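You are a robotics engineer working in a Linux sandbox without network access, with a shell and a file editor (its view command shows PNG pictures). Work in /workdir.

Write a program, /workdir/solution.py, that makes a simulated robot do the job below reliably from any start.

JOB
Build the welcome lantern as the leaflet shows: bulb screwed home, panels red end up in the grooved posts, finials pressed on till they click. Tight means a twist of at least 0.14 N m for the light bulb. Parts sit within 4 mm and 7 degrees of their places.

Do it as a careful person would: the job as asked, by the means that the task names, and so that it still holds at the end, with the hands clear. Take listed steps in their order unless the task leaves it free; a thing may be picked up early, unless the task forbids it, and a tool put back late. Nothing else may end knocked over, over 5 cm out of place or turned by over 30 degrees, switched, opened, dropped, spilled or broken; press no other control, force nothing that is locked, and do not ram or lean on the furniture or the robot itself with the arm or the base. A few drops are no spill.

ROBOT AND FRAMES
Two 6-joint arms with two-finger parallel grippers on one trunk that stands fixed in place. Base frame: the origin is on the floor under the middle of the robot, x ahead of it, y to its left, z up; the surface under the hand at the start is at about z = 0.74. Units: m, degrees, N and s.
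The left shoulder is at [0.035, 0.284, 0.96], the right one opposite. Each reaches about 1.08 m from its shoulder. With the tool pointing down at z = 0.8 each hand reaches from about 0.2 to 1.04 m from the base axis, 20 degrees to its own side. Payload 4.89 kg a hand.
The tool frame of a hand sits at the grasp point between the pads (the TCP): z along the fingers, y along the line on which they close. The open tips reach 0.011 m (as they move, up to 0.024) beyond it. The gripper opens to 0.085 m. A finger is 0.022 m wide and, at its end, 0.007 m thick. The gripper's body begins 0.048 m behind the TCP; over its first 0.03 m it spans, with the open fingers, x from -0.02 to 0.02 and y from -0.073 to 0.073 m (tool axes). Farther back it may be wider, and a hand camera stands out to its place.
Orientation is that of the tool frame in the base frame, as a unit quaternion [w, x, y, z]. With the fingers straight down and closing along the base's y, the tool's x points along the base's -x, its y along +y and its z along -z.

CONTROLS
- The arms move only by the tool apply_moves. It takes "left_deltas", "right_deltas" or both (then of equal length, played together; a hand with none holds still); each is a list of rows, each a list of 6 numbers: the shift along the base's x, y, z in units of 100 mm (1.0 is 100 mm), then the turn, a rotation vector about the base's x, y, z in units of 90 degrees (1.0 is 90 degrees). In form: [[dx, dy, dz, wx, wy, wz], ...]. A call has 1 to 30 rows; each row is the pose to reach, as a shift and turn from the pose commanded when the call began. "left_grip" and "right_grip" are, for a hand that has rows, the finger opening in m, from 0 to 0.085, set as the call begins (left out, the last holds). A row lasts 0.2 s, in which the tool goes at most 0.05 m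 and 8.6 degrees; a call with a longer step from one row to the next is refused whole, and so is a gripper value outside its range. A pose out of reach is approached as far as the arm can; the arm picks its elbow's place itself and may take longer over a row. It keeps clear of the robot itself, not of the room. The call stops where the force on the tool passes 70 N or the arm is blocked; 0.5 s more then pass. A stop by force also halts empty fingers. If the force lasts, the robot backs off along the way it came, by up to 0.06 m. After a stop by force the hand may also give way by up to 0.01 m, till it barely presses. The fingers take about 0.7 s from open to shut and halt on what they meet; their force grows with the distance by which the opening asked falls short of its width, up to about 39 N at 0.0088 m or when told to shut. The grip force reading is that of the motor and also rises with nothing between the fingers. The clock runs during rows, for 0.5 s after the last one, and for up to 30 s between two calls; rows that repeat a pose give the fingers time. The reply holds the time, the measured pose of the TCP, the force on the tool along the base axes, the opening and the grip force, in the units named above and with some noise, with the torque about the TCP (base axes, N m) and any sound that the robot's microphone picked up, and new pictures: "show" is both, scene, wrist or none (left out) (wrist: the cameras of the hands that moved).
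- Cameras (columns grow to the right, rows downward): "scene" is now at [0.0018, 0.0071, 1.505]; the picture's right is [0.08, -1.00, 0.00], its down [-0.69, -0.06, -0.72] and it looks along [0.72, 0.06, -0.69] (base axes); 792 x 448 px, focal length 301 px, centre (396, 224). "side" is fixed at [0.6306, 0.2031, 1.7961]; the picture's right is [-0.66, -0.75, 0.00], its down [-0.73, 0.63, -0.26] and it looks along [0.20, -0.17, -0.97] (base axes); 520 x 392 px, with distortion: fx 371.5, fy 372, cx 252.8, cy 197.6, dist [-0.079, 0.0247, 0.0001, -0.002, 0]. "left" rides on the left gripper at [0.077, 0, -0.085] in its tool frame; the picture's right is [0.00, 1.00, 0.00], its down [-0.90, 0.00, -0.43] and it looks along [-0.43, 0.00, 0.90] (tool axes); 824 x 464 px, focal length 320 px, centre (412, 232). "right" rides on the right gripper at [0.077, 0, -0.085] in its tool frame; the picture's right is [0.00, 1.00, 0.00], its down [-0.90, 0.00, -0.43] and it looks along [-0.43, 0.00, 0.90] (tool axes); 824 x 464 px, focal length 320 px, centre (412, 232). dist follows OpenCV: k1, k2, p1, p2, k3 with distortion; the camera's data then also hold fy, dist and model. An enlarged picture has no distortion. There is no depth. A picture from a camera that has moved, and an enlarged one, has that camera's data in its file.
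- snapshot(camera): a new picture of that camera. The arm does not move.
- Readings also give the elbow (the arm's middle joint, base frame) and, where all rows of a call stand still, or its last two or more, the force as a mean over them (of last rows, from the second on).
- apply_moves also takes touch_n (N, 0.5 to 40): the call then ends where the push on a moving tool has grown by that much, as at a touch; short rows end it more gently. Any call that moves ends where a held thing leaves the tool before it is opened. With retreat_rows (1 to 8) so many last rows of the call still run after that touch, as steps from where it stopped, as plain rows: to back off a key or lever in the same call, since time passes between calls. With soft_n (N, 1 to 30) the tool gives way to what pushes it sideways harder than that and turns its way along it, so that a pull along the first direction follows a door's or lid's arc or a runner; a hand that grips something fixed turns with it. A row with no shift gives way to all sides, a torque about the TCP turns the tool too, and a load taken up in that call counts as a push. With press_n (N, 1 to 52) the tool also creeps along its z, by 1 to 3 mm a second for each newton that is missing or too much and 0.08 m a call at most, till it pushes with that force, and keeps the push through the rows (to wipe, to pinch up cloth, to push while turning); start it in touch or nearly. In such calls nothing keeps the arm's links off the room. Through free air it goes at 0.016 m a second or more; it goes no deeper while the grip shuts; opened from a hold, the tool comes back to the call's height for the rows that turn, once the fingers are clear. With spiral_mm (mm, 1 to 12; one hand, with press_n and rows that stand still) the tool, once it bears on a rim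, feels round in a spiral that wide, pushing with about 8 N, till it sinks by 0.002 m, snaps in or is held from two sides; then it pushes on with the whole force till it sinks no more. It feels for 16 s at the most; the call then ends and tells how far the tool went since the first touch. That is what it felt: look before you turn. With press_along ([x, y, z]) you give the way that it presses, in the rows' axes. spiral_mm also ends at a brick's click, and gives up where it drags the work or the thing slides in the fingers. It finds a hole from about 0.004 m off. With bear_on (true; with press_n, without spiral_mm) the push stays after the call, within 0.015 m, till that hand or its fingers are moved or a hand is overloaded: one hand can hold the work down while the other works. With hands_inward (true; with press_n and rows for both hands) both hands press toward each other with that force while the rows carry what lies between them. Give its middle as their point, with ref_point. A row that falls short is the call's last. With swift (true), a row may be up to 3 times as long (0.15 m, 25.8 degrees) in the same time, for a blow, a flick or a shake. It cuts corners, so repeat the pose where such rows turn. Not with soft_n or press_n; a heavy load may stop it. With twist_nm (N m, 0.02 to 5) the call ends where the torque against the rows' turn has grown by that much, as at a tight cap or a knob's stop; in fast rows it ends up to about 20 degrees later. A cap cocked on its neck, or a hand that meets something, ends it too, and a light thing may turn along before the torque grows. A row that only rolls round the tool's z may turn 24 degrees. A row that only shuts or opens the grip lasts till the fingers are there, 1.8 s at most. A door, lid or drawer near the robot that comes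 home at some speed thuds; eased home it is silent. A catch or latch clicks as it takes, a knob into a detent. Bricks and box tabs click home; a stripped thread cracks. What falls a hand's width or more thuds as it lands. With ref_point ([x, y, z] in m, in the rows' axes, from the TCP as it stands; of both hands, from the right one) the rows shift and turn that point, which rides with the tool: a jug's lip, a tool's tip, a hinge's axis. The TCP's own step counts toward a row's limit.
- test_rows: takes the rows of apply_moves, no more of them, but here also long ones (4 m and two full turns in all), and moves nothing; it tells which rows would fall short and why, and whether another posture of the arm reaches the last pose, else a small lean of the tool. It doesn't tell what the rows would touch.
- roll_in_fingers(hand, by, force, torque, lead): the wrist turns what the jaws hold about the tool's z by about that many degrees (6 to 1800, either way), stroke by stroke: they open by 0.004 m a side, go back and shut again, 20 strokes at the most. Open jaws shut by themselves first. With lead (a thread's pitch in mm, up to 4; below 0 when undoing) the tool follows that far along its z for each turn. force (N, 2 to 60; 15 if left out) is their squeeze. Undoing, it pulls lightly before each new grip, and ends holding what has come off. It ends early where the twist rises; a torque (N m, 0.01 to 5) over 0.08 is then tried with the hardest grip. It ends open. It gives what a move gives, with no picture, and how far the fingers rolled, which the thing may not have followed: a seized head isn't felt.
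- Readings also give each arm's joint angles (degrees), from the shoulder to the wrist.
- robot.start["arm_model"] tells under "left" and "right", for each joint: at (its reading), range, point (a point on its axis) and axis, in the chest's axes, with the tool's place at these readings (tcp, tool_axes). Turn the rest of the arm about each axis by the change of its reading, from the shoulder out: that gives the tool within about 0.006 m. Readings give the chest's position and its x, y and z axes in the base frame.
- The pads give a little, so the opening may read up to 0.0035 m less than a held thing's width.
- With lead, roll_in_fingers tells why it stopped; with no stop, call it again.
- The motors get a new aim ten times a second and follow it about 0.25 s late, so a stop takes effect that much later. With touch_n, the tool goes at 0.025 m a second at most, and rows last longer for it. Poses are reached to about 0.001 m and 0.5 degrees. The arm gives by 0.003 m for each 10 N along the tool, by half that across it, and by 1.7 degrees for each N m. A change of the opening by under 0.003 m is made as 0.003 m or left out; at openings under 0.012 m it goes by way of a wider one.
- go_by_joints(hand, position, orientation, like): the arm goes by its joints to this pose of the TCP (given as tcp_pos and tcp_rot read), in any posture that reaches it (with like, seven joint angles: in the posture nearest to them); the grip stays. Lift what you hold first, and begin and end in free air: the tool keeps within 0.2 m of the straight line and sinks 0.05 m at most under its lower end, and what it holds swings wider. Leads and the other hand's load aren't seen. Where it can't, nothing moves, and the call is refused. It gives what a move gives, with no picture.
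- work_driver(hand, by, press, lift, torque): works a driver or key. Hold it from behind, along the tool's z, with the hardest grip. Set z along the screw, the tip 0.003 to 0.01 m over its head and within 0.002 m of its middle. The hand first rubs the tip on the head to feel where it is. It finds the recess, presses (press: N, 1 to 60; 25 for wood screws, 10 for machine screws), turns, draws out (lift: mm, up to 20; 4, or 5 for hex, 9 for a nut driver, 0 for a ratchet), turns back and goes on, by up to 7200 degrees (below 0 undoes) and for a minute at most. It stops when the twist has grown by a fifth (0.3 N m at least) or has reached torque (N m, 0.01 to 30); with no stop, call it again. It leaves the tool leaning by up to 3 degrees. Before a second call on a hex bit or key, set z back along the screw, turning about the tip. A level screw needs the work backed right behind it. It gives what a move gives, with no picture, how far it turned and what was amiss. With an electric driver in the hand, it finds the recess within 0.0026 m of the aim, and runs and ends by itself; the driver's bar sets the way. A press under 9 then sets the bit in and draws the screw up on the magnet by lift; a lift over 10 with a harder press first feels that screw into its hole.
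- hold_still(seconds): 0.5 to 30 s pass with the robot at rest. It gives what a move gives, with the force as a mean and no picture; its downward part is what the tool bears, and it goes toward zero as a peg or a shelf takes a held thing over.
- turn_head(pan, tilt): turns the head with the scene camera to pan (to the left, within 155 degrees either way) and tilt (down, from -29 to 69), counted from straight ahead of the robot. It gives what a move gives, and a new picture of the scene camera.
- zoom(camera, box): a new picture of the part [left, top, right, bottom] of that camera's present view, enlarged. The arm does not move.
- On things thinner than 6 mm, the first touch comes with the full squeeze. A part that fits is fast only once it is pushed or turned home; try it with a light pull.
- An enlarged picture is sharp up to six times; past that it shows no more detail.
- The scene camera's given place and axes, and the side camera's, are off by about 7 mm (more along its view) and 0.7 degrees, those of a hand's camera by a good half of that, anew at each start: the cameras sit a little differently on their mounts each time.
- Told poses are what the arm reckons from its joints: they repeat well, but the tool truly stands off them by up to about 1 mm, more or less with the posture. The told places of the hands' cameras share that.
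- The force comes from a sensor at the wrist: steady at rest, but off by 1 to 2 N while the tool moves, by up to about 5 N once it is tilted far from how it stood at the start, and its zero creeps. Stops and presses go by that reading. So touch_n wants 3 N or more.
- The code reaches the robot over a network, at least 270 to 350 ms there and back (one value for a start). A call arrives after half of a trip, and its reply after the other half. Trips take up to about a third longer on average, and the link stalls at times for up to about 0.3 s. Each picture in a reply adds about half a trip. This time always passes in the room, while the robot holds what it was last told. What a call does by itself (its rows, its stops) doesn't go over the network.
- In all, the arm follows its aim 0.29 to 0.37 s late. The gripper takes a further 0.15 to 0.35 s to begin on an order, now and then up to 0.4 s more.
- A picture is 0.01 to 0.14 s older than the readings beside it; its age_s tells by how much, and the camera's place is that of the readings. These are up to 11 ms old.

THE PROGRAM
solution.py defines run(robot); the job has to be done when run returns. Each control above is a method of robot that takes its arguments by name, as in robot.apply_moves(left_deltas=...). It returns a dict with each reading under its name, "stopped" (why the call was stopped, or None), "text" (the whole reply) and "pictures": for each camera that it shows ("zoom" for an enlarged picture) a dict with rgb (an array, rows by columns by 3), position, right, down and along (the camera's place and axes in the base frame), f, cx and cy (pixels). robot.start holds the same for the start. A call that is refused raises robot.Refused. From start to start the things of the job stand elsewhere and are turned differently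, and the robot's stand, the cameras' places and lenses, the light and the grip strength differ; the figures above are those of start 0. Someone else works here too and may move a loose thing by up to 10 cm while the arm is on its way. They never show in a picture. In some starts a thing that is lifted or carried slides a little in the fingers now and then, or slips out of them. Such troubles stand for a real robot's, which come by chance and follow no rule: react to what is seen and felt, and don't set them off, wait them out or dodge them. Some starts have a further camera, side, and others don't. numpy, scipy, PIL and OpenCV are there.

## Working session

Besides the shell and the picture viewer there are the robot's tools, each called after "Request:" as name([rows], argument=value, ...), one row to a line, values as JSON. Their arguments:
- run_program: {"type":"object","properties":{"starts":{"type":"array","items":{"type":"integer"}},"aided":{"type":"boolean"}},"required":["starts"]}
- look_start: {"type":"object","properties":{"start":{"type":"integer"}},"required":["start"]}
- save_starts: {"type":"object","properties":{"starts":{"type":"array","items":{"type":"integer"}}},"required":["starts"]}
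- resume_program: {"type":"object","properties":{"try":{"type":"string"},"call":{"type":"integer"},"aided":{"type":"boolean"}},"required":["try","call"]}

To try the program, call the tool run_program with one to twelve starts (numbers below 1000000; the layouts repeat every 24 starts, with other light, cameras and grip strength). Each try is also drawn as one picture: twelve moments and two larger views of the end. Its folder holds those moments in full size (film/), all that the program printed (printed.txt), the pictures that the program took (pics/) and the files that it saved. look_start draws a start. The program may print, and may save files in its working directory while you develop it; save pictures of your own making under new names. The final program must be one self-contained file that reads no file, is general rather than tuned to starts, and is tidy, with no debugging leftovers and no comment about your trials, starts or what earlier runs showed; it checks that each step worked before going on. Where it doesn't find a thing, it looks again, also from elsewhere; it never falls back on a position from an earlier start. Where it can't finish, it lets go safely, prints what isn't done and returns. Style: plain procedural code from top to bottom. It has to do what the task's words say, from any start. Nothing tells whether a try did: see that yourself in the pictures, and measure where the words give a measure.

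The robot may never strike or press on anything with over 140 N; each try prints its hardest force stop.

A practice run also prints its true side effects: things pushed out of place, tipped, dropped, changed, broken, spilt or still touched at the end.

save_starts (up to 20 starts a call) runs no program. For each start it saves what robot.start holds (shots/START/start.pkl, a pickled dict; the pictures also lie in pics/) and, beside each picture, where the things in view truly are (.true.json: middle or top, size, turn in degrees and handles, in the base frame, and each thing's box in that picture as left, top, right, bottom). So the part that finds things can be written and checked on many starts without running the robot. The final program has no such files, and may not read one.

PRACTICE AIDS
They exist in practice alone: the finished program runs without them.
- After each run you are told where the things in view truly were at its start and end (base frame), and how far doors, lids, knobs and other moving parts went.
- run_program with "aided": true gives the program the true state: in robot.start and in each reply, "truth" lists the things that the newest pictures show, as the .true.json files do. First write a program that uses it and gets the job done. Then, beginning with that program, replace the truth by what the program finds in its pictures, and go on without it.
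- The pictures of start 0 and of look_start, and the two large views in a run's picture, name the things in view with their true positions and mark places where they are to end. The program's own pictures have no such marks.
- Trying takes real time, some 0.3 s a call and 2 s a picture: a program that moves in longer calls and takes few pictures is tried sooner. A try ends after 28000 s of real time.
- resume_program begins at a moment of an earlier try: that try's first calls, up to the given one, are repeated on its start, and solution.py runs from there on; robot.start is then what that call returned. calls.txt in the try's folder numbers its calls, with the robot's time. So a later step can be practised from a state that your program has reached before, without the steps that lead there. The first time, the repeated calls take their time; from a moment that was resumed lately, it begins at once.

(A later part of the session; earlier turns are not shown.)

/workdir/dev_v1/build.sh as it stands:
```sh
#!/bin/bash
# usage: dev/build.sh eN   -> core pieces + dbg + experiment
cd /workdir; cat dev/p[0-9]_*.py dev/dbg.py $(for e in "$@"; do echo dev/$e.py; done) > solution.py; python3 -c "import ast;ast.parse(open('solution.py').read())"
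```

```bash
cd /workdir; cat dev/pv.py; cat dev/build.sh; wc -l dev/p*.py
```

```text
# montage of a run's own pictures by call number: pv.py RUN first last [kind]
import glob, json, cv2, sys, numpy as np
run,a,b=sys.argv[1],int(sys.argv[2]),int(sys.argv[3])
calls=[l.split() for l in open(f'/workdir/runs/{run}/calls.txt')]
pc=[c for c in calls if c[3] in('zoom','snapshot','turn_head')]
fs=sorted(glob.glob(f'/workdir/runs/{run}/pics/*.png'),key=lambda f:int(f.split('/')[-1].split('_')[0]))
fs=[f for f in fs if not f.split('/')[-1].startswith('000')]
ims=[]
for c,f in zip(pc,fs):
    if a<=int(c[0])<=b and (len(sys.argv)<5 or c[3]==sys.argv[4]):
        j=json.load(open(f[:-4]+'.json'))
        print(c[:2],f.split('/')[-1], np.round(j.get('position'),3), np.round(j['along'],2))
        im=cv2.imread(f); h,w=im.shape[:2]; s=min(520/w,294/h); im=cv2.resize(im,None,fx=s,fy=s,interpolation=cv2.INTER_AREA); k=np.zeros((296,520,3),np.uint8); k[:im.shape[0],:im.shape[1]]=im
        cv2.putText(k,c[0]+' '+f.split('/')[-1],(5,20),0,0.6,(0,255,255),2); ims.append(k)
while len(ims)%3: ims.append(ims[0]*0)
cv2.imwrite('/tmp/m.png',np.vstack([np.hstack(ims[i:i+3]) for i in range(0,len(ims),3)]))
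#!/bin/bash
# usage: dev/build.sh [eN ...]  -> pieces + dbg + experiments;  dev/build.sh final -> pieces without the lines marked #D
cd /workdir
if [ "$1" = final ]; then cat dev/p[0-9]_*.py | grep -v '#D$' > solution.py
else cat dev/p[0-9]_*.py dev/dbg.py $(for e in "$@"; do echo dev/$e.py; done) > solution.py; fi
python3 -c "import ast;ast.parse(open('solution.py').read())"
   476 dev/p1_core.py
   340 dev/p2_vision.py
   298 dev/p3_looking.py
   365 dev/p4_finding.py
   397 dev/p5_handling.py
   214 dev/p6_fallen.py
   239 dev/p7_job.py
    16 dev/pv.py
  2345 total
```

```bash
cd /workdir && sed -n 400,520p solution.py; cat dev/p5_handling.py
```

```text
def route(hand, goal, width):
    """Postures along a short free way to the goal; with a load, along the one with the least hazard."""
    first, last = posture(hand, tool(hand))[0], posture(hand, goal)[0]
    load = bulk_balls(*held[hand]) if hand in held else None
    ends = clearance(hand, np.array([first, last]), width, load=load)
    centre = np.zeros((1, 3)) if load is None else load[:, :3].mean(0, keepdims=True)

    def cost(path):
        weights = 1 if load is None else 1 + hazard(path[..., 1:, :])
        return (np.linalg.norm(np.diff(path, axis=-2), axis=-1) * weights).sum(-1)

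    def shortfall(Q):
        path = arm_links(hand, Q)[0][:, :3, 3]
        wanted = np.minimum(ends[0] + 0.3 * np.linalg.norm(path - tool(hand)[:3, 3], axis=1),
                            ends[1] + 0.3 * np.linalg.norm(path - goal[:3, 3], axis=1))
        room = clearance(hand, Q, width, load=load)
        if wrist_bend(Q).max() > 271 or room.min() < min(0.008, ends.min() - 0.001):
            return np.inf
        return max((np.minimum(wanted - 0.003, 0.03) - room).max(), 0)

    legs = [ways_out(hand, q, width, load) for q in (first, last)]
    leaving, arriving = [[placed(arm_links(hand, Q)[0], centre)[:, 0] for Q in ways] for ways in legs]
    crossings = np.linspace(np.array([path[-1] for path in leaving])[:, None], [path[-1] for path in arriving], 9, axis=2)
    costs = cost(crossings) + np.add.outer([1.2 * cost(path) for path in leaving], [1.2 * cost(path) for path in arriving])
    if load is not None:
        lower_half = min(np.ptp(apply(T, load[:, :3])[:, 2]) for T in (tool(hand), goal)) / 2
        costs += 2 * (distance_to_things(crossings[:, :, 1:-1] - lower_half * Z) < 0.03).any(2)
    leg_shortfall = functools.cache(lambda end, k: shortfall(legs[end][k]))
    best, offered, checks = (np.inf, None), 0, 0
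    for i, j in zip(*np.unravel_index(np.argsort(costs, axis=None, kind="stable"), costs.shape)):
        offered += leg_shortfall(0, i) < best[0] and leg_shortfall(1, j) < best[0]
        # The longer the search lasts, the more of the ways on offer are passed over.
        if offered > checks + checks ** 2 // 60:
            crossing, checks = through(legs[0][i][-1], legs[1][j][-1]), checks + 1
            worst = max(shortfall(crossing[::2]), leg_shortfall(0, i), leg_shortfall(1, j))
            if worst < best[0]:
                best = (worst, np.vstack([legs[0][i], crossing, legs[1][j][::-1]]))
        if best[0] == 0:
            break
    if best[1] is None:
        raise Trouble("no free way for the " + hand + " hand")
    return best[1]


def travel(hand, goal, grip=None):
    """Takes the hand through free air to a pose; more slowly with a load that is heavy, or would roll far if it fell."""
    step = 0.02 if hand in held and kind_of(held[hand][0]) in ("base", "bulb", "finial") else 0.036
    if not within_reach(posture(hand, goal), ARM_SPAN + 0.005)[0]:
        raise Trouble("a pose is out of reach")
    poses = np.concatenate([[tool(hand)], arm_links(hand, route(hand, goal, max(opening(hand), grip or 0)))[0]])
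    pieces = [difference(A, B) for A, B in zip(poses, poses[1:])]
    clock = np.cumsum([0] + [max(np.linalg.norm(d) / step, np.linalg.norm(w) / 7.5, 1e-6) for d, w in pieces])
    ease = [0.3, 0.9] if clock[-1] > 2 else []
    times = np.linspace(sum(ease[1:]), clock[-1] - sum(ease[1:]), int(clock[-1] - 2 * sum(ease[1:])) + 2)[1:]
    rows = []
    for t in ease + list(times) + [clock[-1] - e for e in ease[:1]]:
        k = min(np.searchsorted(clock, t, side="right"), len(pieces)) - 1
        part = (t - clock[k]) / (clock[k + 1] - clock[k])
        rows.append(at(poses[k][:3, 3] + pieces[k][0] * part, turn(pieces[k][1], part) @ poses[k]))
    stopped = play(hand, rows + [goal] * 2, grip)
    distance, angle = apart(tool(hand), goal)
    if stopped:
        raise Trouble(f"the {hand} hand did not arrive: {stopped}")
    if distance > 0.008 or angle > 3:
        if distance < 0.06 and apart(goal, parked(hand))[0] > 0.1:
            barred.append(posture(hand, goal)[0])
        raise Trouble(f"the {hand} hand fell short of its goal")


def park(hand):
    if apart(tool(hand), parked(hand))[0] > 0.02:
        travel(hand, parked(hand))


# ---------------------------------------------------------------- the parts' shapes

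def circle(radius, z, x=0.0, y=0.0, n=24):
    angles = np.arange(n) * 2 * np.pi / n
    return np.c_[x + radius * np.cos(angles), y + radius * np.sin(angles), np.full(n, z)]


def oblong(a, b, z, x=0.0, y=0.0):
    return np.array([(x + a, y + b, z), (x - a, y + b, z), (x - a, y - b, z), (x + a, y - b, z)])


def grooved(z):
    corners = [(-10, -10), (10, -10), (10, -3), (5, -3), (5, 3), (10, 3),
               (10, 10), (3, 10), (3, 5), (-3, 5), (-3, 10), (-10, 10)]
    return np.array([(x, y, z) for x, y in corners])


def lathe(profile):
    return [circle(radius, z) for z, radius in profile]


def shape(solids, rims=()):
    """Faces and edges of solids (stacks of outlines, bottom first) and of flat rims, all given in mm.

    An edge is its two ends and the normals of the two faces that meet in it.
    """
    faces, normals, edges = [], [], []
    for outlines in solids:
        V = np.array([outlines[0] * Z] + list(outlines) + [outlines[-1] * Z]) / 1000
        W = np.roll(V, -1, 1)
        N = unit(np.cross(W[1:] - V[:-1], V[1:] - W[:-1]))
        N[0], N[-1] = -Z, Z
        faces.append(np.stack([V[:-1], W[:-1], W[1:], V[1:]], 2).reshape(-1, 4, 3))
        normals.append(N.reshape(-1, 3))
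        edges.append(np.stack([V[1:-1], W[1:-1], N[:-1], N[1:]], 2).reshape(-1, 4, 3))
        edges.append(np.stack([V[1:-2], V[2:-1], np.roll(N, 1, 1)[1:-1], N[1:-1]], 2).reshape(-1, 4, 3))
    for rim, normal in rims:
        n = np.tile(normal, (len(rim), 1))
        edges.append(np.stack([rim / 1000, np.roll(rim, -1, 0) / 1000, n, 0 * n], 1))
    return {"faces": np.vstack(faces), "normals": np.vstack(normals), "edges": np.vstack(edges)}


CORNERS = [(55, 55), (-55, 55), (-55, -55), (55, -55)]
GLOBE = [(20.5 * np.sin(a), 20.5 * np.cos(a)) for a in np.radians(np.arange(-30, 90, 14))]
POST_ENDS = [[oblong(7, 7, -144), oblong(7, 7, -130)], lathe([(0, 3.6), (16, 3.6), (17.5, 2.4)])]


# ---------------------------------------------------------------- choosing grips

STANDOFF = shift(z=-0.045)
SPINS = [turn(Z, a) for a in range(0, 360, 15)]
QUARTERS = [turn(Z, a) for a in range(0, 360, 90)]
# Round parts: the point that the pads take. Others: all such points, as poses with z toward the hand, and their costs.
GRIP_POINT = {"base": (0, 0, 0.016), "ring": (0, 0, 0.007), "bulb": (0, 0, 0), "finial": (0, 0, 0.016)}
HOLDS = {
    "post": [(shift(z=-depth) @ Q, 25 * (depth - 0.02)) for depth in (0.02, 0.045, 0.07, 0.1) for Q in QUARTERS],
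    "panel": [(shift(z=-0.064) @ turn(Y, a) @ shift(x, 0, half - 0.012) @ Q, 25 * abs(x))
              for a, half in ((0, 0.064), (90, 0.049), (180, 0.064), (270, 0.049))
              for x in (0, -0.025, 0.025) for Q in QUARTERS[::2]],
    "frame": [(R @ shift(x, -0.0585, -0.004) @ Q, 25 * abs(x))
              for R in QUARTERS for x in (0, -0.018, 0.018) for Q in QUARTERS[::2]],
}
# How far the fingers may reach below the point that they take, and how far the tool may lean.
UNDERREACH = {"base": 0.012, "ring": 0.005, "bulb": 0.013, "post": 0.008, "panel": 0.012, "frame": 0.0032,
              "finial": 0.0078}
STEEPEST = {"post": 92, "panel": 98}
# How far a part is lifted to come free, and how high over its place it is lined up.
LIFT = {"post": 0.025, "panel": 0.03}
HOVER = {"ring": 0.038, "bulb": 0.02, "post": 0.027, "panel": 0.156, "frame": 0.03, "finial": 0.021}
# How far from its final height a part may be when it counts as put in.
SEATED = {"ring": 0.004, "bulb": 0.005, "post": 0.004, "panel": 0.004, "frame": 0.004, "finial": 0.007}
# Where a part is aimed, beside its measured place, in one attempt after the other.
AIMS = [(0, 0), (0, 0), (0.0008, 0), (0, 0.0008), (-0.0008, 0), (0, -0.0008), (0, 0)]
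# For each place in the lantern, the poses in which a part may sit there, in the base's own frame.
PLACES = {
    "ring": [SPINS],
    "bulb": [[shift(z=0.068) @ S for S in SPINS]],
    "post": [[Q @ shift(-0.055, -0.055, 0.13)] for Q in QUARTERS],
    "panel": [[Q @ shift(0, -0.055, 0.128) @ S for S in QUARTERS[::2]] for Q in QUARTERS],
    "frame": [[shift(z=0.138) @ Q for Q in QUARTERS]],
    "finial": [[Q @ shift(-0.055, -0.055, 0.138) @ S for S in SPINS] for Q in QUARTERS],
}


def gap_for(name):
    return WIDTH[kind_of(name)] + (0.014 if kind_of(name) in ("finial", "post") else 0.02)


def grips_for(name, T, askew=False):
    """Tool poses that hold the part at T, and a cost for each. With askew it may sit slanted or off centre."""
    kind = kind_of(name)
    tilts = np.arange(-120, 121, 7.5) if kind == "post" else np.arange(-60, 61, 7.5)
    if kind in HOLDS:
        choices = [(T @ H @ pointing(0, tilt), cost + min(abs(tilt) / 60, 1) ** 2)
                   for H, cost in HOLDS[kind] for tilt in tilts]
    else:
        point, axis = apply(T, GRIP_POINT[kind]), T[:3, 2]
        along = heading(axis) if 20 < lean(T) < 160 else 0
        choices = [at(point, pointing(along + yaw, tilt)) for yaw in range(0, 360, 15) for tilt in tilts]
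        limit = {"finial": 1.1, "bulb": 0.5, "ring": 0.35}.get(kind, 0.1) if askew else 0.1
        offsets = lattice((0, -0.006, 0.006), [0], (0, -0.005)) if askew else [(0, 0, 0)]
        choices = [(G @ shift(*offset), 2 * slant + (0.7 < slant < 0.99) + 200 * np.linalg.norm(offset))
                   for G in choices if (slant := abs(G[:3, 1] @ axis)) < limit for offset in offsets]
    grips, costs = map(np.array, zip(*choices))
    lowest = 0.011 * (abs(grips[:, 2, 0]) + abs(grips[:, 2, 2]))
    raised = np.maximum(lowest - np.minimum(UNDERREACH[kind], grips[:, 2, 3] - TABLE - 0.003), 0)
    grips[:, :3, 3] += raised[:, None] * unit(Z - grips[:, 2:3, 1] * grips[:, :3, 1])
    grips = grips @ shift(z=0.011 - fingertip(WIDTH[kind] - 0.002))
    if kind in ("bulb", "finial") and lean(T) > 30:
        costs = costs + ((grips @ turn(Y, -38))[:, :3, 2] @ T[:3, 2]) ** 4
    for G in bad_grips:
        alike = (np.linalg.norm(grips[:, :3, 3] - G[:3, 3], axis=1) < 0.012) & (grips[:, :3, 2] @ G[:3, 2] > 0.98)
        costs = costs + 1.5 * (alike & (abs(grips[:, :3, 1] @ G[:3, 1]) > 0.9))
    body = gripper_balls(gap_for(name))
    body = body[body[:, 2] < -0.04]
    clear = (distance_to(placed(grips, body[:, :3]), name, T) - body[:, 3]).min(1) > 0.002
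    return grips[clear], costs[clear]


def strain(hand, T, steepest=62):
    """How awkward tool poses are for the arm; infinite where they are out of its reach."""
    Q = posture(hand, T)
    stretch, swing, roll = np.hypot(Q[:, 1], Q[:, 2]), np.degrees(Q[:, 4]), np.degrees(Q[:, 5])
    tilt = lean(np.reshape(T, (-1, 4, 4)) @ DOWN)
    cost = (tilt / 45) ** 2 + (np.maximum(stretch - 0.76, 0) / 0.045) ** 2 + (swing / 70) ** 4 + (roll / 170) ** 4
    cost += 2 * rise(SIDE[hand] * swing, 50, 56)
    return np.where(within_reach(Q) & (tilt < steepest), cost, np.inf)


def crowding(hand, T, width, ignore):
    """A cost for how close the open hand comes to things at these poses, on its way in and on its way up."""
    room = np.ones(len(T))
    for U in (T, T @ shift(z=-0.022), T @ STANDOFF, shift(z=0.015) @ T):
        left = room > 0.0008
        gaps = clearance(hand, posture(hand, U[left]), width, ignore, grazing=True, other=parked(OTHER[hand]))
        room[left] = np.minimum(room[left], gaps)
    return np.where(room > 0.0008, (np.maximum(0.009 - room, 0) / 0.004) ** 2, np.inf)


def awkwardness(hand, T, width, ignore, steepest=62):
    """Strain and crowding together."""
    costs = strain(hand, T, steepest)
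    costs[np.isfinite(costs)] += crowding(hand, T[np.isfinite(costs)], width, ignore)
    return costs


def choose(name, goals, hover, askew=False, hands=tuple(SIDE)):
    """The best hand, grip and goal (its index) for taking a part to one of the goals, given as (pose, cost)."""
    if not goals:
        return None
    kind, best = kind_of(name), (np.inf, None)
    poses, extra = map(np.array, zip(*goals))
    for hand in hands:
        # A part may have turned a little in the fingers, so the tool may lean more once it is held.
        steepest = STEEPEST.get(kind, 72 if hand in held else 62)
        if hand in held:
            grips, costs, T = tool(hand)[None], np.zeros(1), tool(hand) @ held[hand][1]
        else:
            T = things[name]
            grips, costs = grips_for(name, T, askew)
            costs = costs + sum(weight * strain(hand, poses, steepest) for weight, poses in (
                (1, grips), (0.05, grips @ STANDOFF), (0.05, shift(z=LIFT.get(kind, 0.015)) @ grips)))
            costs += 2 * max(-SIDE[hand] * T[1, 3], 0)
            grips, costs = grips[costs < np.inf], costs[costs < np.inf]
            if len(grips):
                costs += crowding(hand, grips, gap_for(name), [name, "spacer"] if kind == "frame" else [name])
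        cheapest = np.argsort(costs)[:min(np.isfinite(costs).sum(), 400)]
        grips, costs = grips[cheapest], costs[cheapest]
        if not len(grips):
            continue
        ends = (poses[None] @ inv(T) @ grips[:, None]).reshape(-1, 4, 4)
        total = (costs[:, None] + extra).ravel() + sum(strain(hand, shift(z=z) @ ends, steepest) for z in (0, hover)) / 2
        order = np.argsort(total)
        for batch in np.array_split(order[:min(np.isfinite(total).sum(), 2000)], 10):
            if len(batch) and total[batch[0]] < best[0]:
                ignore = [name, "base"] if kind == "ring" else [name]
                cost = total[batch] + crowding(hand, ends[batch], gap_for(name), ignore)
                if cost.min() < best[0]:
                    k = batch[cost.argmin()]
                    best = (cost.min(), (hand, grips[k // len(poses)], k % len(poses)))
    return best[1]


# ---------------------------------------------------------------- picking up and putting down

def pick_up(hand, name, grip):
    """From the standoff: closes the fingers on the part and lifts it."""
    kind = kind_of(name)
    near = grip @ shift(z=-0.02)
    touched = straight(hand, near, 0.008, touch_n=6)
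    if not touched:
        settle(hand, near)
        touched = straight(hand, grip, 0.004, touch_n=6)
    if touched: log('   touched', (inv(grip) @ tool(hand))[:3, 3].round(4), force(hand)) #D
    if touched and apart(tool(hand), grip)[0] < 0.0035:
        touched = straight(hand, shift(z=0.0015) @ tool(hand))
    if not touched:
        set_grip(hand, 0)
    log('   closed on', name, opening(hand), now[hand + '_grip_force'], force(hand), 'off', (inv(grip) @ tool(hand))[:3, 3].round(4)); now['t grip'] = now['t'] #D
    if touched or not 0.6 * WIDTH[kind] < opening(hand) < WIDTH[kind] + (0.008 if kind == "finial" else 0.002):
        bad_grips.append(grip)
        set_grip(hand, gap_for(name))
        straight(hand, grip @ STANDOFF)
        raise Trouble(f"the fingers did not close on the {kind}")
    T = things.pop(name)
    now.update({"taken from": T, "held width": WIDTH[kind]})
    held[hand] = (name, shift(*(inv(tool(hand)) @ grip)[:3, 3] * [1, 0, 1]) @ inv(grip) @ T)
    straight(hand, shift(z=LIFT.get(kind, 0.015)) @ tool(hand), 0.006)


def nearer_hand(name):
    return min(SIDE, key=lambda hand: np.linalg.norm(things[name][:3, 3] - shoulder(hand)))


def take(name, goals, hover, askew=False):
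    """Goes to a part, measures it and picks it up. Returns the hand, or None if no grip leads to a goal."""
    plan = choose(name, goals(), hover, askew)
    hand = plan[0] if plan else nearer_hand(name)
    for _ in SIDE:
        views = inspect(hand, name)
        if name == "bulb" and things[name][2, 3] < TABLE + 0.005:
            raise Trouble("the bulb stands on its head, where it cannot be taken safely")
        plan = choose(name, goals(), hover, askew, [hand]) or choose(name, goals(), hover, askew, [OTHER[hand]])
        if plan is None or plan[0] == hand:
            break
        hand = plan[0]
    if plan is None:
        return None
    park(OTHER[hand])
    travel(hand, plan[1] @ STANDOFF, gap_for(name))
    views.append(take_picture(hand, extent(name, things[name])))
    examine(name, views)
    grip = min(grips_for(name, things[name], askew)[0], key=lambda G: np.dot(apart(G, plan[1]), (1, 0.002)))
    log('   grip', name, hand, fmt(grip @ DOWN), np.round(apart(grip, plan[1]), 4)) #D
    distance, angle = apart(grip, plan[1])
    if distance > 0.012 or angle > 15:
        raise Trouble(f"the {kind_of(name)} has moved")
    straight(hand, grip @ STANDOFF)
    pick_up(hand, name, grip)
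    return hand


def let_go(hand):
    name, grip = held.pop(hand)
    things[name] = tool(hand) @ grip
    set_grip(hand, gap_for(name))
    straight(hand, tool(hand) @ STANDOFF, 0.008)


def lower(hand, goal):
    """Lowers the hand till it touches; returns how far above the goal that is."""
    if tool(hand)[2, 3] - goal[2, 3] > 0.035:
        if straight(hand, shift(z=0.01) @ goal, 0.005, rest=0, touch_n=5):
            return tool(hand)[2, 3] - goal[2, 3]
    straight(hand, shift(z=-0.004) @ goal, 0.002, touch_n=4)
    return tool(hand)[2, 3] - goal[2, 3]


def free_spots(name, near, room):
    """Places on the table with that much room round them, nearest to the given point first."""
    grid = np.array([(x, y, TABLE + 0.01) for x in np.arange(0.58, 0.9, 0.01) for y in np.arange(-0.6, 0.61, 0.01)])
    grid = grid[(inland(grid) > (0.07 if name == "base" else 0.11)) & (distance_to_things(grid, [name]) > room)]
    return sorted(grid * [1, 1, 0] + TABLE * Z, key=lambda p: np.linalg.norm(p[:2] - near[:2]))


def set_down(hand, goals, leeway=1.0):
    """Puts what the hand holds at one of the goals, unless it touches down higher than the leeway allows."""
    name = held[hand][0]
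    plan = choose(name, goals, 0.015, hands=[hand])
    if plan is None:
        raise Trouble(f"there is no place to put the {kind_of(name)} down")
    P = goals[plan[2]][0]
    above = shift(z=0.025 if name == "base" else 0.015) @ P @ inv(held[hand][1])
    travel(hand, above)
    left = lower(hand, P @ inv(held[hand][1]))
    log('   set down', name, fmt(P), 'left', round(left, 4)) #D
    if left > leeway:
        straight(hand, shift(z=0.01) @ above, 0.006)
        raise Trouble(f"something lies under the {kind_of(name)}")
    let_go(hand)
    things[name] = P


def open_places(name, rest, avoid):
    """Goals at which a part rests in the open, away from the points to avoid, its top toward the nearer shoulder."""
    kind, goals = kind_of(name), []
    rolls = QUARTERS[::2] if lean(rest) == 0 or kind == "panel" else QUARTERS if kind == "post" else SPINS
    for hand in SIDE:
        spots = free_spots(name, np.array([0.7, 0.3 * SIDE[hand]]), 0.1 if kind in HOLDS else 0.06)
        for spot in itertools.islice((p for p in spots if np.linalg.norm(avoid - p, axis=1).min() > 0.06), 1):
            facing = heading(shoulder(hand) - spot)
            goals += [(shift(*spot) @ turn(Z, facing + a) @ rest @ S, bool(lean(rest)) * (a / 35) ** 2)
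                      for a in range(-90, 91, 15) for S in rolls]
    return goals


def caught_in_frame(name):
    """Whether a small part lies in the window of the loose frame."""
    if name not in small_loose_parts() or "frame" not in things or "frame" in mounted:
        return False
    x, y, z = middle(name, inv(things["frame"]) @ things[name])
    return max(abs(x), abs(y)) < 0.045 and z < 0.012


def lay_aside(name, avoid):
    """Lays a loose part in the open. If it cannot be taken, it is freed from the frame or pushed toward the open."""
    rests = {"frame": RESTING["frame"][1:], "finial": RESTING["finial"]}.get(kind_of(name), RESTING[kind_of(name)][:1])
    goals = [goal for rest in rests for goal in open_places(name, rest, avoid)]
    hand = take(name, lambda: goals, 0.015, askew=True)
    if hand is not None:
        set_down(hand, goals)
    elif caught_in_frame(name):
        lay_aside("frame", avoid)
    else:
        shove(name)


def put_back(hand):
    """Puts a held part where it came from, or in the open. A post does not go back into its narrow hole."""
    name = held[hand][0]
    kind, lantern = kind_of(name), extent("base", now["base was"])
    bad_grips.append(now["taken from"] @ inv(held[hand][1]))
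    standing = shift(z=-extent(name, UPRIGHT)[:, 2].min())
    goals = [(P, cost + 10) for P, cost in open_places(name, standing, lantern)]
    if lean(RESTING[kind][0]):
        goals += [(P, cost + 3) for P, cost in open_places(name, RESTING[kind][0], lantern)]
    set_down(hand, goals + [(now["taken from"], 0)] * (kind != "post"))


def free_places(kind):
    taken = {slot for name, (slot, _) in mounted.items() if kind_of(name) == kind}
    return [(slot, T) for slot, poses in enumerate(PLACES[kind]) if slot not in taken for T in poses]


def bring_over(hand, places):
    """Brings the held part over the place, of those given as (pose, cost), that suits its seat in the fingers best."""
    name, grip = held[hand]
    kind = kind_of(name)
    park(OTHER[hand])
    goals = [(things["base"] @ T, cost) for T, cost in places]
    slack = shift(z=0.0035 if kind == "finial" else 0)
    stay = [np.dot(apart(shift(z=HOVER[kind]) @ P, tool(hand) @ grip), (1, 0.001)) < 0.06 for P, _ in goals]
    plan = choose(name, [(slack @ P, cost - 2 * close) for (P, cost), close in zip(goals, stay)], HOVER[kind], hands=[hand])
    if plan is None:
        raise Trouble(f"the {kind} cannot be brought to its place")
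    travel(hand, shift(z=HOVER[kind]) @ goals[plan[2]][0] @ inv(grip))
    return places[plan[2]][0]


def insert(hand, places):
    """Brings the held part to one of these places in the lantern and lets it go there."""
    name = held[hand][0]
    kind = kind_of(name)
    above = shift(z=HOVER[kind])
    place = bring_over(hand, places)
    for x, y in AIMS:
        for moves in range(3):
            if apart(tool(OTHER[hand]), parked(OTHER[hand]))[0] < 0.02:
                watch(hand)
            measure_held(hand)
            aim = shift(x, y) @ things["base"] @ place @ inv(held[hand][1])
            distance, angle = apart(tool(hand), above @ aim)
            if distance < 0.005 and angle < 3 * (1 + moves):
                break
            place = bring_over(hand, places)
        else:
            continue
        for _ in range(2):
            try:
                straight(hand, above @ aim, 0.005)
                settle(hand, above @ aim)
                left = lower(hand, aim)
                break
            except InTheWay:
                straight(hand, above @ aim, 0.005)
                park(OTHER[hand])
                left = 1
        log('   lowered', name, 'left', round(left, 4), force(hand), 'side', ((tool(hand)[:3, 3] - aim[:3, 3]) * 1000).round(1)) #D
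        if left < (0.006 if kind == "finial" else 0.003):
            let_go(hand)
            things[name] = shift(z=max(-left, 0)) @ things[name]
            return
        straight(hand, above @ aim, 0.005)
    raise Trouble(f"the {kind} does not go into its place")


def seat_of(name):
    """The free place in the lantern in which the part sits, as (slot, pose in the base's frame), or None."""
    kind = kind_of(name)
    for slot, place in free_places(kind):
        offset, angle = difference(things["base"] @ place, things[name])
        if np.linalg.norm(offset[:2]) < 0.003 and abs(offset[2]) < SEATED[kind] and np.linalg.norm(angle) < 9:
            return slot, place
    return None


def check_standing(hand, name):
    """Looks whether a part is where it was let go."""
    points = extent(name, things[name])
    views = [take_picture(h, points) for h in SIDE if h == hand or apart(tool(h), parked(h))[0] > 0.02]
    for view in views:
        del view["around"][name]
    fits = [refine(name, things[name], [view], UPRIGHT, (0.001, 0.001, 0.0005, 1, 1, 1), (10, 6, 3, 3)) for view in views]
    for view, fit in zip(views, fits): note('seated ' + name, view['hand'], view, [(name, fit[0])], fit[1]) #D
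    T, share = max(fits, key=lambda fit: fit[1])
    if share < 0.5 or apart(T, things[name])[0] > 0.004:
        del things[name]
        raise Trouble(f"the {kind_of(name)} does not sit in its place")


def note_if_seated(name):
    """Counts the part as mounted if it sits in a free place of the lantern."""
    seat = seat_of(name)
    if seat:
        mounted[name] = seat
        place_base(things["base"])
    return bool(seat)


def mount(name):
    """Puts a part into the lantern. Where no grip leads there, it is first put where it can be taken better."""
    kind = kind_of(name)
    lantern = extent("base", things["base"])
    if tries[name] > 3 and caught_in_frame(name):
        return lay_aside("frame", lantern)
    if seat_of(name):
        inspect(nearer_hand(name), name)
        if note_if_seated(name):
            return
    places, stopgaps = [(T, 0) for _, T in free_places(kind)], []
    if kind == "post":
        # The far corners come first, so that no post has to be carried over another.
        places = [(T, 15 * (0.7 - apart(things["base"] @ T, things["post rack"])[0])) for T, _ in places]
        # If need be a post goes in with its grooves wrong, to be taken anew and turned.
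        stopgaps = [(T @ Q, cost + 4) for T, cost in places for Q in QUARTERS[1:]]
    aims = places + stopgaps * int(lean(things[name]) > 15)
    hand = take(name, lambda: [(things["base"] @ T, cost) for T, cost in aims], HOVER[kind])
    if hand is None:
        return rescue_panel(name) if kind == "panel" else lay_aside(name, lantern)
    insert(hand, places + stopgaps)
    check_standing(hand, name)
    note_if_seated(name)
```

```bash
cd /workdir && for s in 244 248 245; do echo == $s; grep -n -B6 -A4 hold_still runs/063_start$s/calls.txt; done; cat dev/dbg.py; cat dev/e22.py
```

```text
== 244
488-488 1228.7 s apply_moves
489-489 1230.1 s apply_moves
490-490 1232.2 s apply_moves
491-491 1234.5 s apply_moves
492-492 1236.3 s apply_moves
493-493 1241.5 s apply_moves
494:494 1243.3 s hold_still
495-495 1246.8 s apply_moves
496-496 1251.5 s apply_moves
497-497 1255.0 s apply_moves
498-498 1255.3 s snapshot
== 248
425-425 1157.2 s apply_moves
426-426 1158.6 s apply_moves
427-427 1160.2 s apply_moves
428-428 1162.5 s apply_moves
429-429 1165.2 s apply_moves
430-430 1166.8 s apply_moves
431:431 1168.7 s hold_still
432-432 1172.2 s apply_moves
433-433 1177.0 s apply_moves
434-434 1180.6 s apply_moves
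435-435 1181.0 s snapshot
--
525-525 1428.0 s apply_moves
526-526 1429.4 s apply_moves
527-527 1432.0 s apply_moves
528-528 1434.4 s apply_moves
529-529 1436.4 s apply_moves
530-530 1442.0 s apply_moves
531:531 1443.8 s hold_still
532-532 1447.2 s apply_moves
533-533 1452.0 s apply_moves
534-534 1455.5 s apply_moves
535-535 1455.9 s snapshot
== 245
166-166 531.6 s apply_moves
167-167 533.0 s apply_moves
168-168 535.4 s apply_moves
169-169 537.7 s apply_moves
170-170 539.9 s apply_moves
171-171 543.9 s apply_moves
172:172 545.7 s hold_still
173-173 549.3 s apply_moves
174-174 555.4 s apply_moves
175-175 559.0 s apply_moves
176-176 559.3 s snapshot


# ---- development only
import pickle, time
def log(*a):
    with open('log.txt', 'a') as f: print(*a, file=f)
def rep(h, tag=''):
    log(tag, 't', now['t'], 'pos', now[h + '_tcp_pos'], 'F', now[h + '_force'], 'T', now[h + '_torque'], 'w', now[h + '_width'], 'gf', now[h + '_grip_force'], [l for l in now['text'].split('\n') if not l.startswith(('left_', 'right_', 't:', 'chest', 'head', 'left joints', 'right joints'))])
def truth(name):
    return [(t['centre'], t['yaw'], t['tilt']) for t in now.get('truth', []) if name in t['name']]
def begin(robot):
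    now['robot'] = robot; now.update(robot.start)
def keep(name, reply):
    for k, p in reply['pictures'].items():
        q = dict(p); q['rgb'] = cv2.imencode('.png', p['rgb'])[1]
        pickle.dump(dict(q, truth=reply.get('truth')), open(f'{name}_{k}.pkl', 'wb'))
def overlay(view, items):
    im = np.clip(view['rgb'][..., ::-1], 0, 255).astype(np.uint8).copy()
    for name, T in items:
        pts, _ = outline(view, name, T)
        for u in project(view, apply(T, pts)):
            cv2.circle(im, tuple(int(a) for a in np.round((u - 0.5) * 16)), 18, (0, 255, 0), -1, cv2.LINE_AA, 4)
    return im
def fmt(T):
    return '(%.3f %.3f %.3f) yaw %.0f lean %.0f>%.0f' % (*T[:3, 3], heading(T[:3, 0]), lean(T), heading(T[:3, 2]))
def keepview(view, tag):
    now['nv'] = now.get('nv', 0) + 1
    v = {k: x for k, x in view.items() if k not in ('tone', 'rgb') and isinstance(k, str)}
    v['jpg'] = cv2.imencode('.png', view['rgb'].astype(np.uint8))[1]; v['truth'] = now.get('truth'); v['held'] = dict(held)
    pickle.dump(v, open('v%03d_%s.pkl' % (now['nv'], tag.replace(' ', '')), 'wb'))
def show(view, items, tag):
    keepview(view, tag)
    cv2.imwrite('o%03d_%s.jpg' % (now['nv'], tag.replace(' ', '')), overlay(view, items))
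def scene(P, k=6):
    c = now['scam']; d = np.array(P) - c['position']; z = d @ c['along']
    u, v = 396 + c['f'] * (d @ c['right']) / z, 224 + c['f'] * (d @ c['down']) / z
    call('zoom', camera='scene', box=[float(a) for a in (u - 396 / k, v - 224 / k, u + 396 / k, v + 224 / k)])
K0 = {'left': [0, -.0013, .003, -.0033, -.0019, -.0039], 'right': [-.0002, -.00302, -.00622, .00132, .00065, .00348]}
def cal0():
    for h, k in K0.items(): mount_error[h] = nudge(np.r_[k[:3], -np.degrees(k[3:])])
def nearest_truth(name, T, views=None):
    c = [t for t in (sum((v.get('truth') or [] for v in views), []) if views else now.get('truth') or []) if t['name'].endswith(kind_of(name))]
    if not c: return ''
    m = apply(T, {'post': (0, 0, -.064), 'bulb': (0, 0, -.0145), 'base': (0, 0, -.002)}.get(kind_of(name), BULK[kind_of(name)][0][0]))
    t = min(c, key=lambda t: np.linalg.norm(np.array(t['centre']) - m))
    return 'err %s yaw %s tilt %s' % (((m - t['centre']) * 1000).round().astype(int), int(t['yaw']), t['tilt'])
def note(tag, hand, view, items, share):
    view = dict(view, around=dict(view['around'], **dict(items)))
    show(view, items, tag)
    log('%3d t%4.0f' % (now['nv'], now['t']), tag, hand, fmt(items[0][1]) if items else '', 'share %.2f' % share, nearest_truth(*items[0]) if items else '')
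RESUME = None
def save_state(tag):
    pickle.dump(dict(things=things, mounted=mounted, held=held, mount_error=mount_error, done=done, t=now['t'],
                     now={k: now[k] for k in ('table', 'table top', 'turn', 'taken from', 'held width', 't grip', 'base was') if k in now}), open(f'state_{tag}.pkl', 'wb'))
def load_state(robot, path):
    begin(robot); s = pickle.load(open(path, 'rb'))
    for k in ('things', 'mounted', 'held', 'mount_error'): globals()[k].update(s[k])
    now.update(s['now']); done.update(s['done']); place_base(things['base'])
_call, _come_clear = call, come_clear
def call(control, **a):
    reply = _call(control, **a); now['ncall'] = now.get('ncall', 0) + 1; return reply
def come_clear():
    _come_clear(); call('hold_still', seconds=0.5); save_state(now['ncall']); log('STATE', now['ncall'], now['t'])
def true_pose(kind):
    return [(np.round(t['centre'], 4).tolist(), t['yaw'], t['tilt']) for t in now.get('truth', []) if t['name'].endswith(kind)]
def force(hand):
    return np.array(now[hand + "_force"], float)


def show(tag, hand):
    r = now["robot"].zoom(camera="scene", box=[296, 120, 496, 280])
    print(tag, 't %.1f' % now['t'], tool(hand)[:3, 3].round(4), 'lean %.1f' % lean(tool(hand) @ DOWN), 'F', now[hand + '_force'], 'M', now[hand + '_torque'], 'w', opening(hand), now.get('clicked'))
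    print('     ', '; '.join('%s %s %s' % (t['name'].split()[-1], np.round(np.multiply(t['centre'], 1000), 1).tolist(), t.get('tilt')) for t in r.get('truth', []) if t['name'].split()[-1] in ('post', 'frame', 'finial') and t['centre'][2] > .8))


def run(robot):
    now.update(robot.start, robot=robot, table=shift(0.45, 0, TABLE))
    hand = min(SIDE, key=opening)
    show('start ' + hand, hand)
    G = tool(hand)
    print(G.round(3))
    for push in (12, 20, 28):
        s = play(hand, [tool(hand)] * 4, press_n=push, press_along=[0, 0, -1])
        print(s, [l for l in now['text'].split('\n') if 'heard' in l or 'press' in l])
        show(push, hand)
    straight(hand, shift(z=0.03) @ G, 0.006)
    show('up', hand)
```

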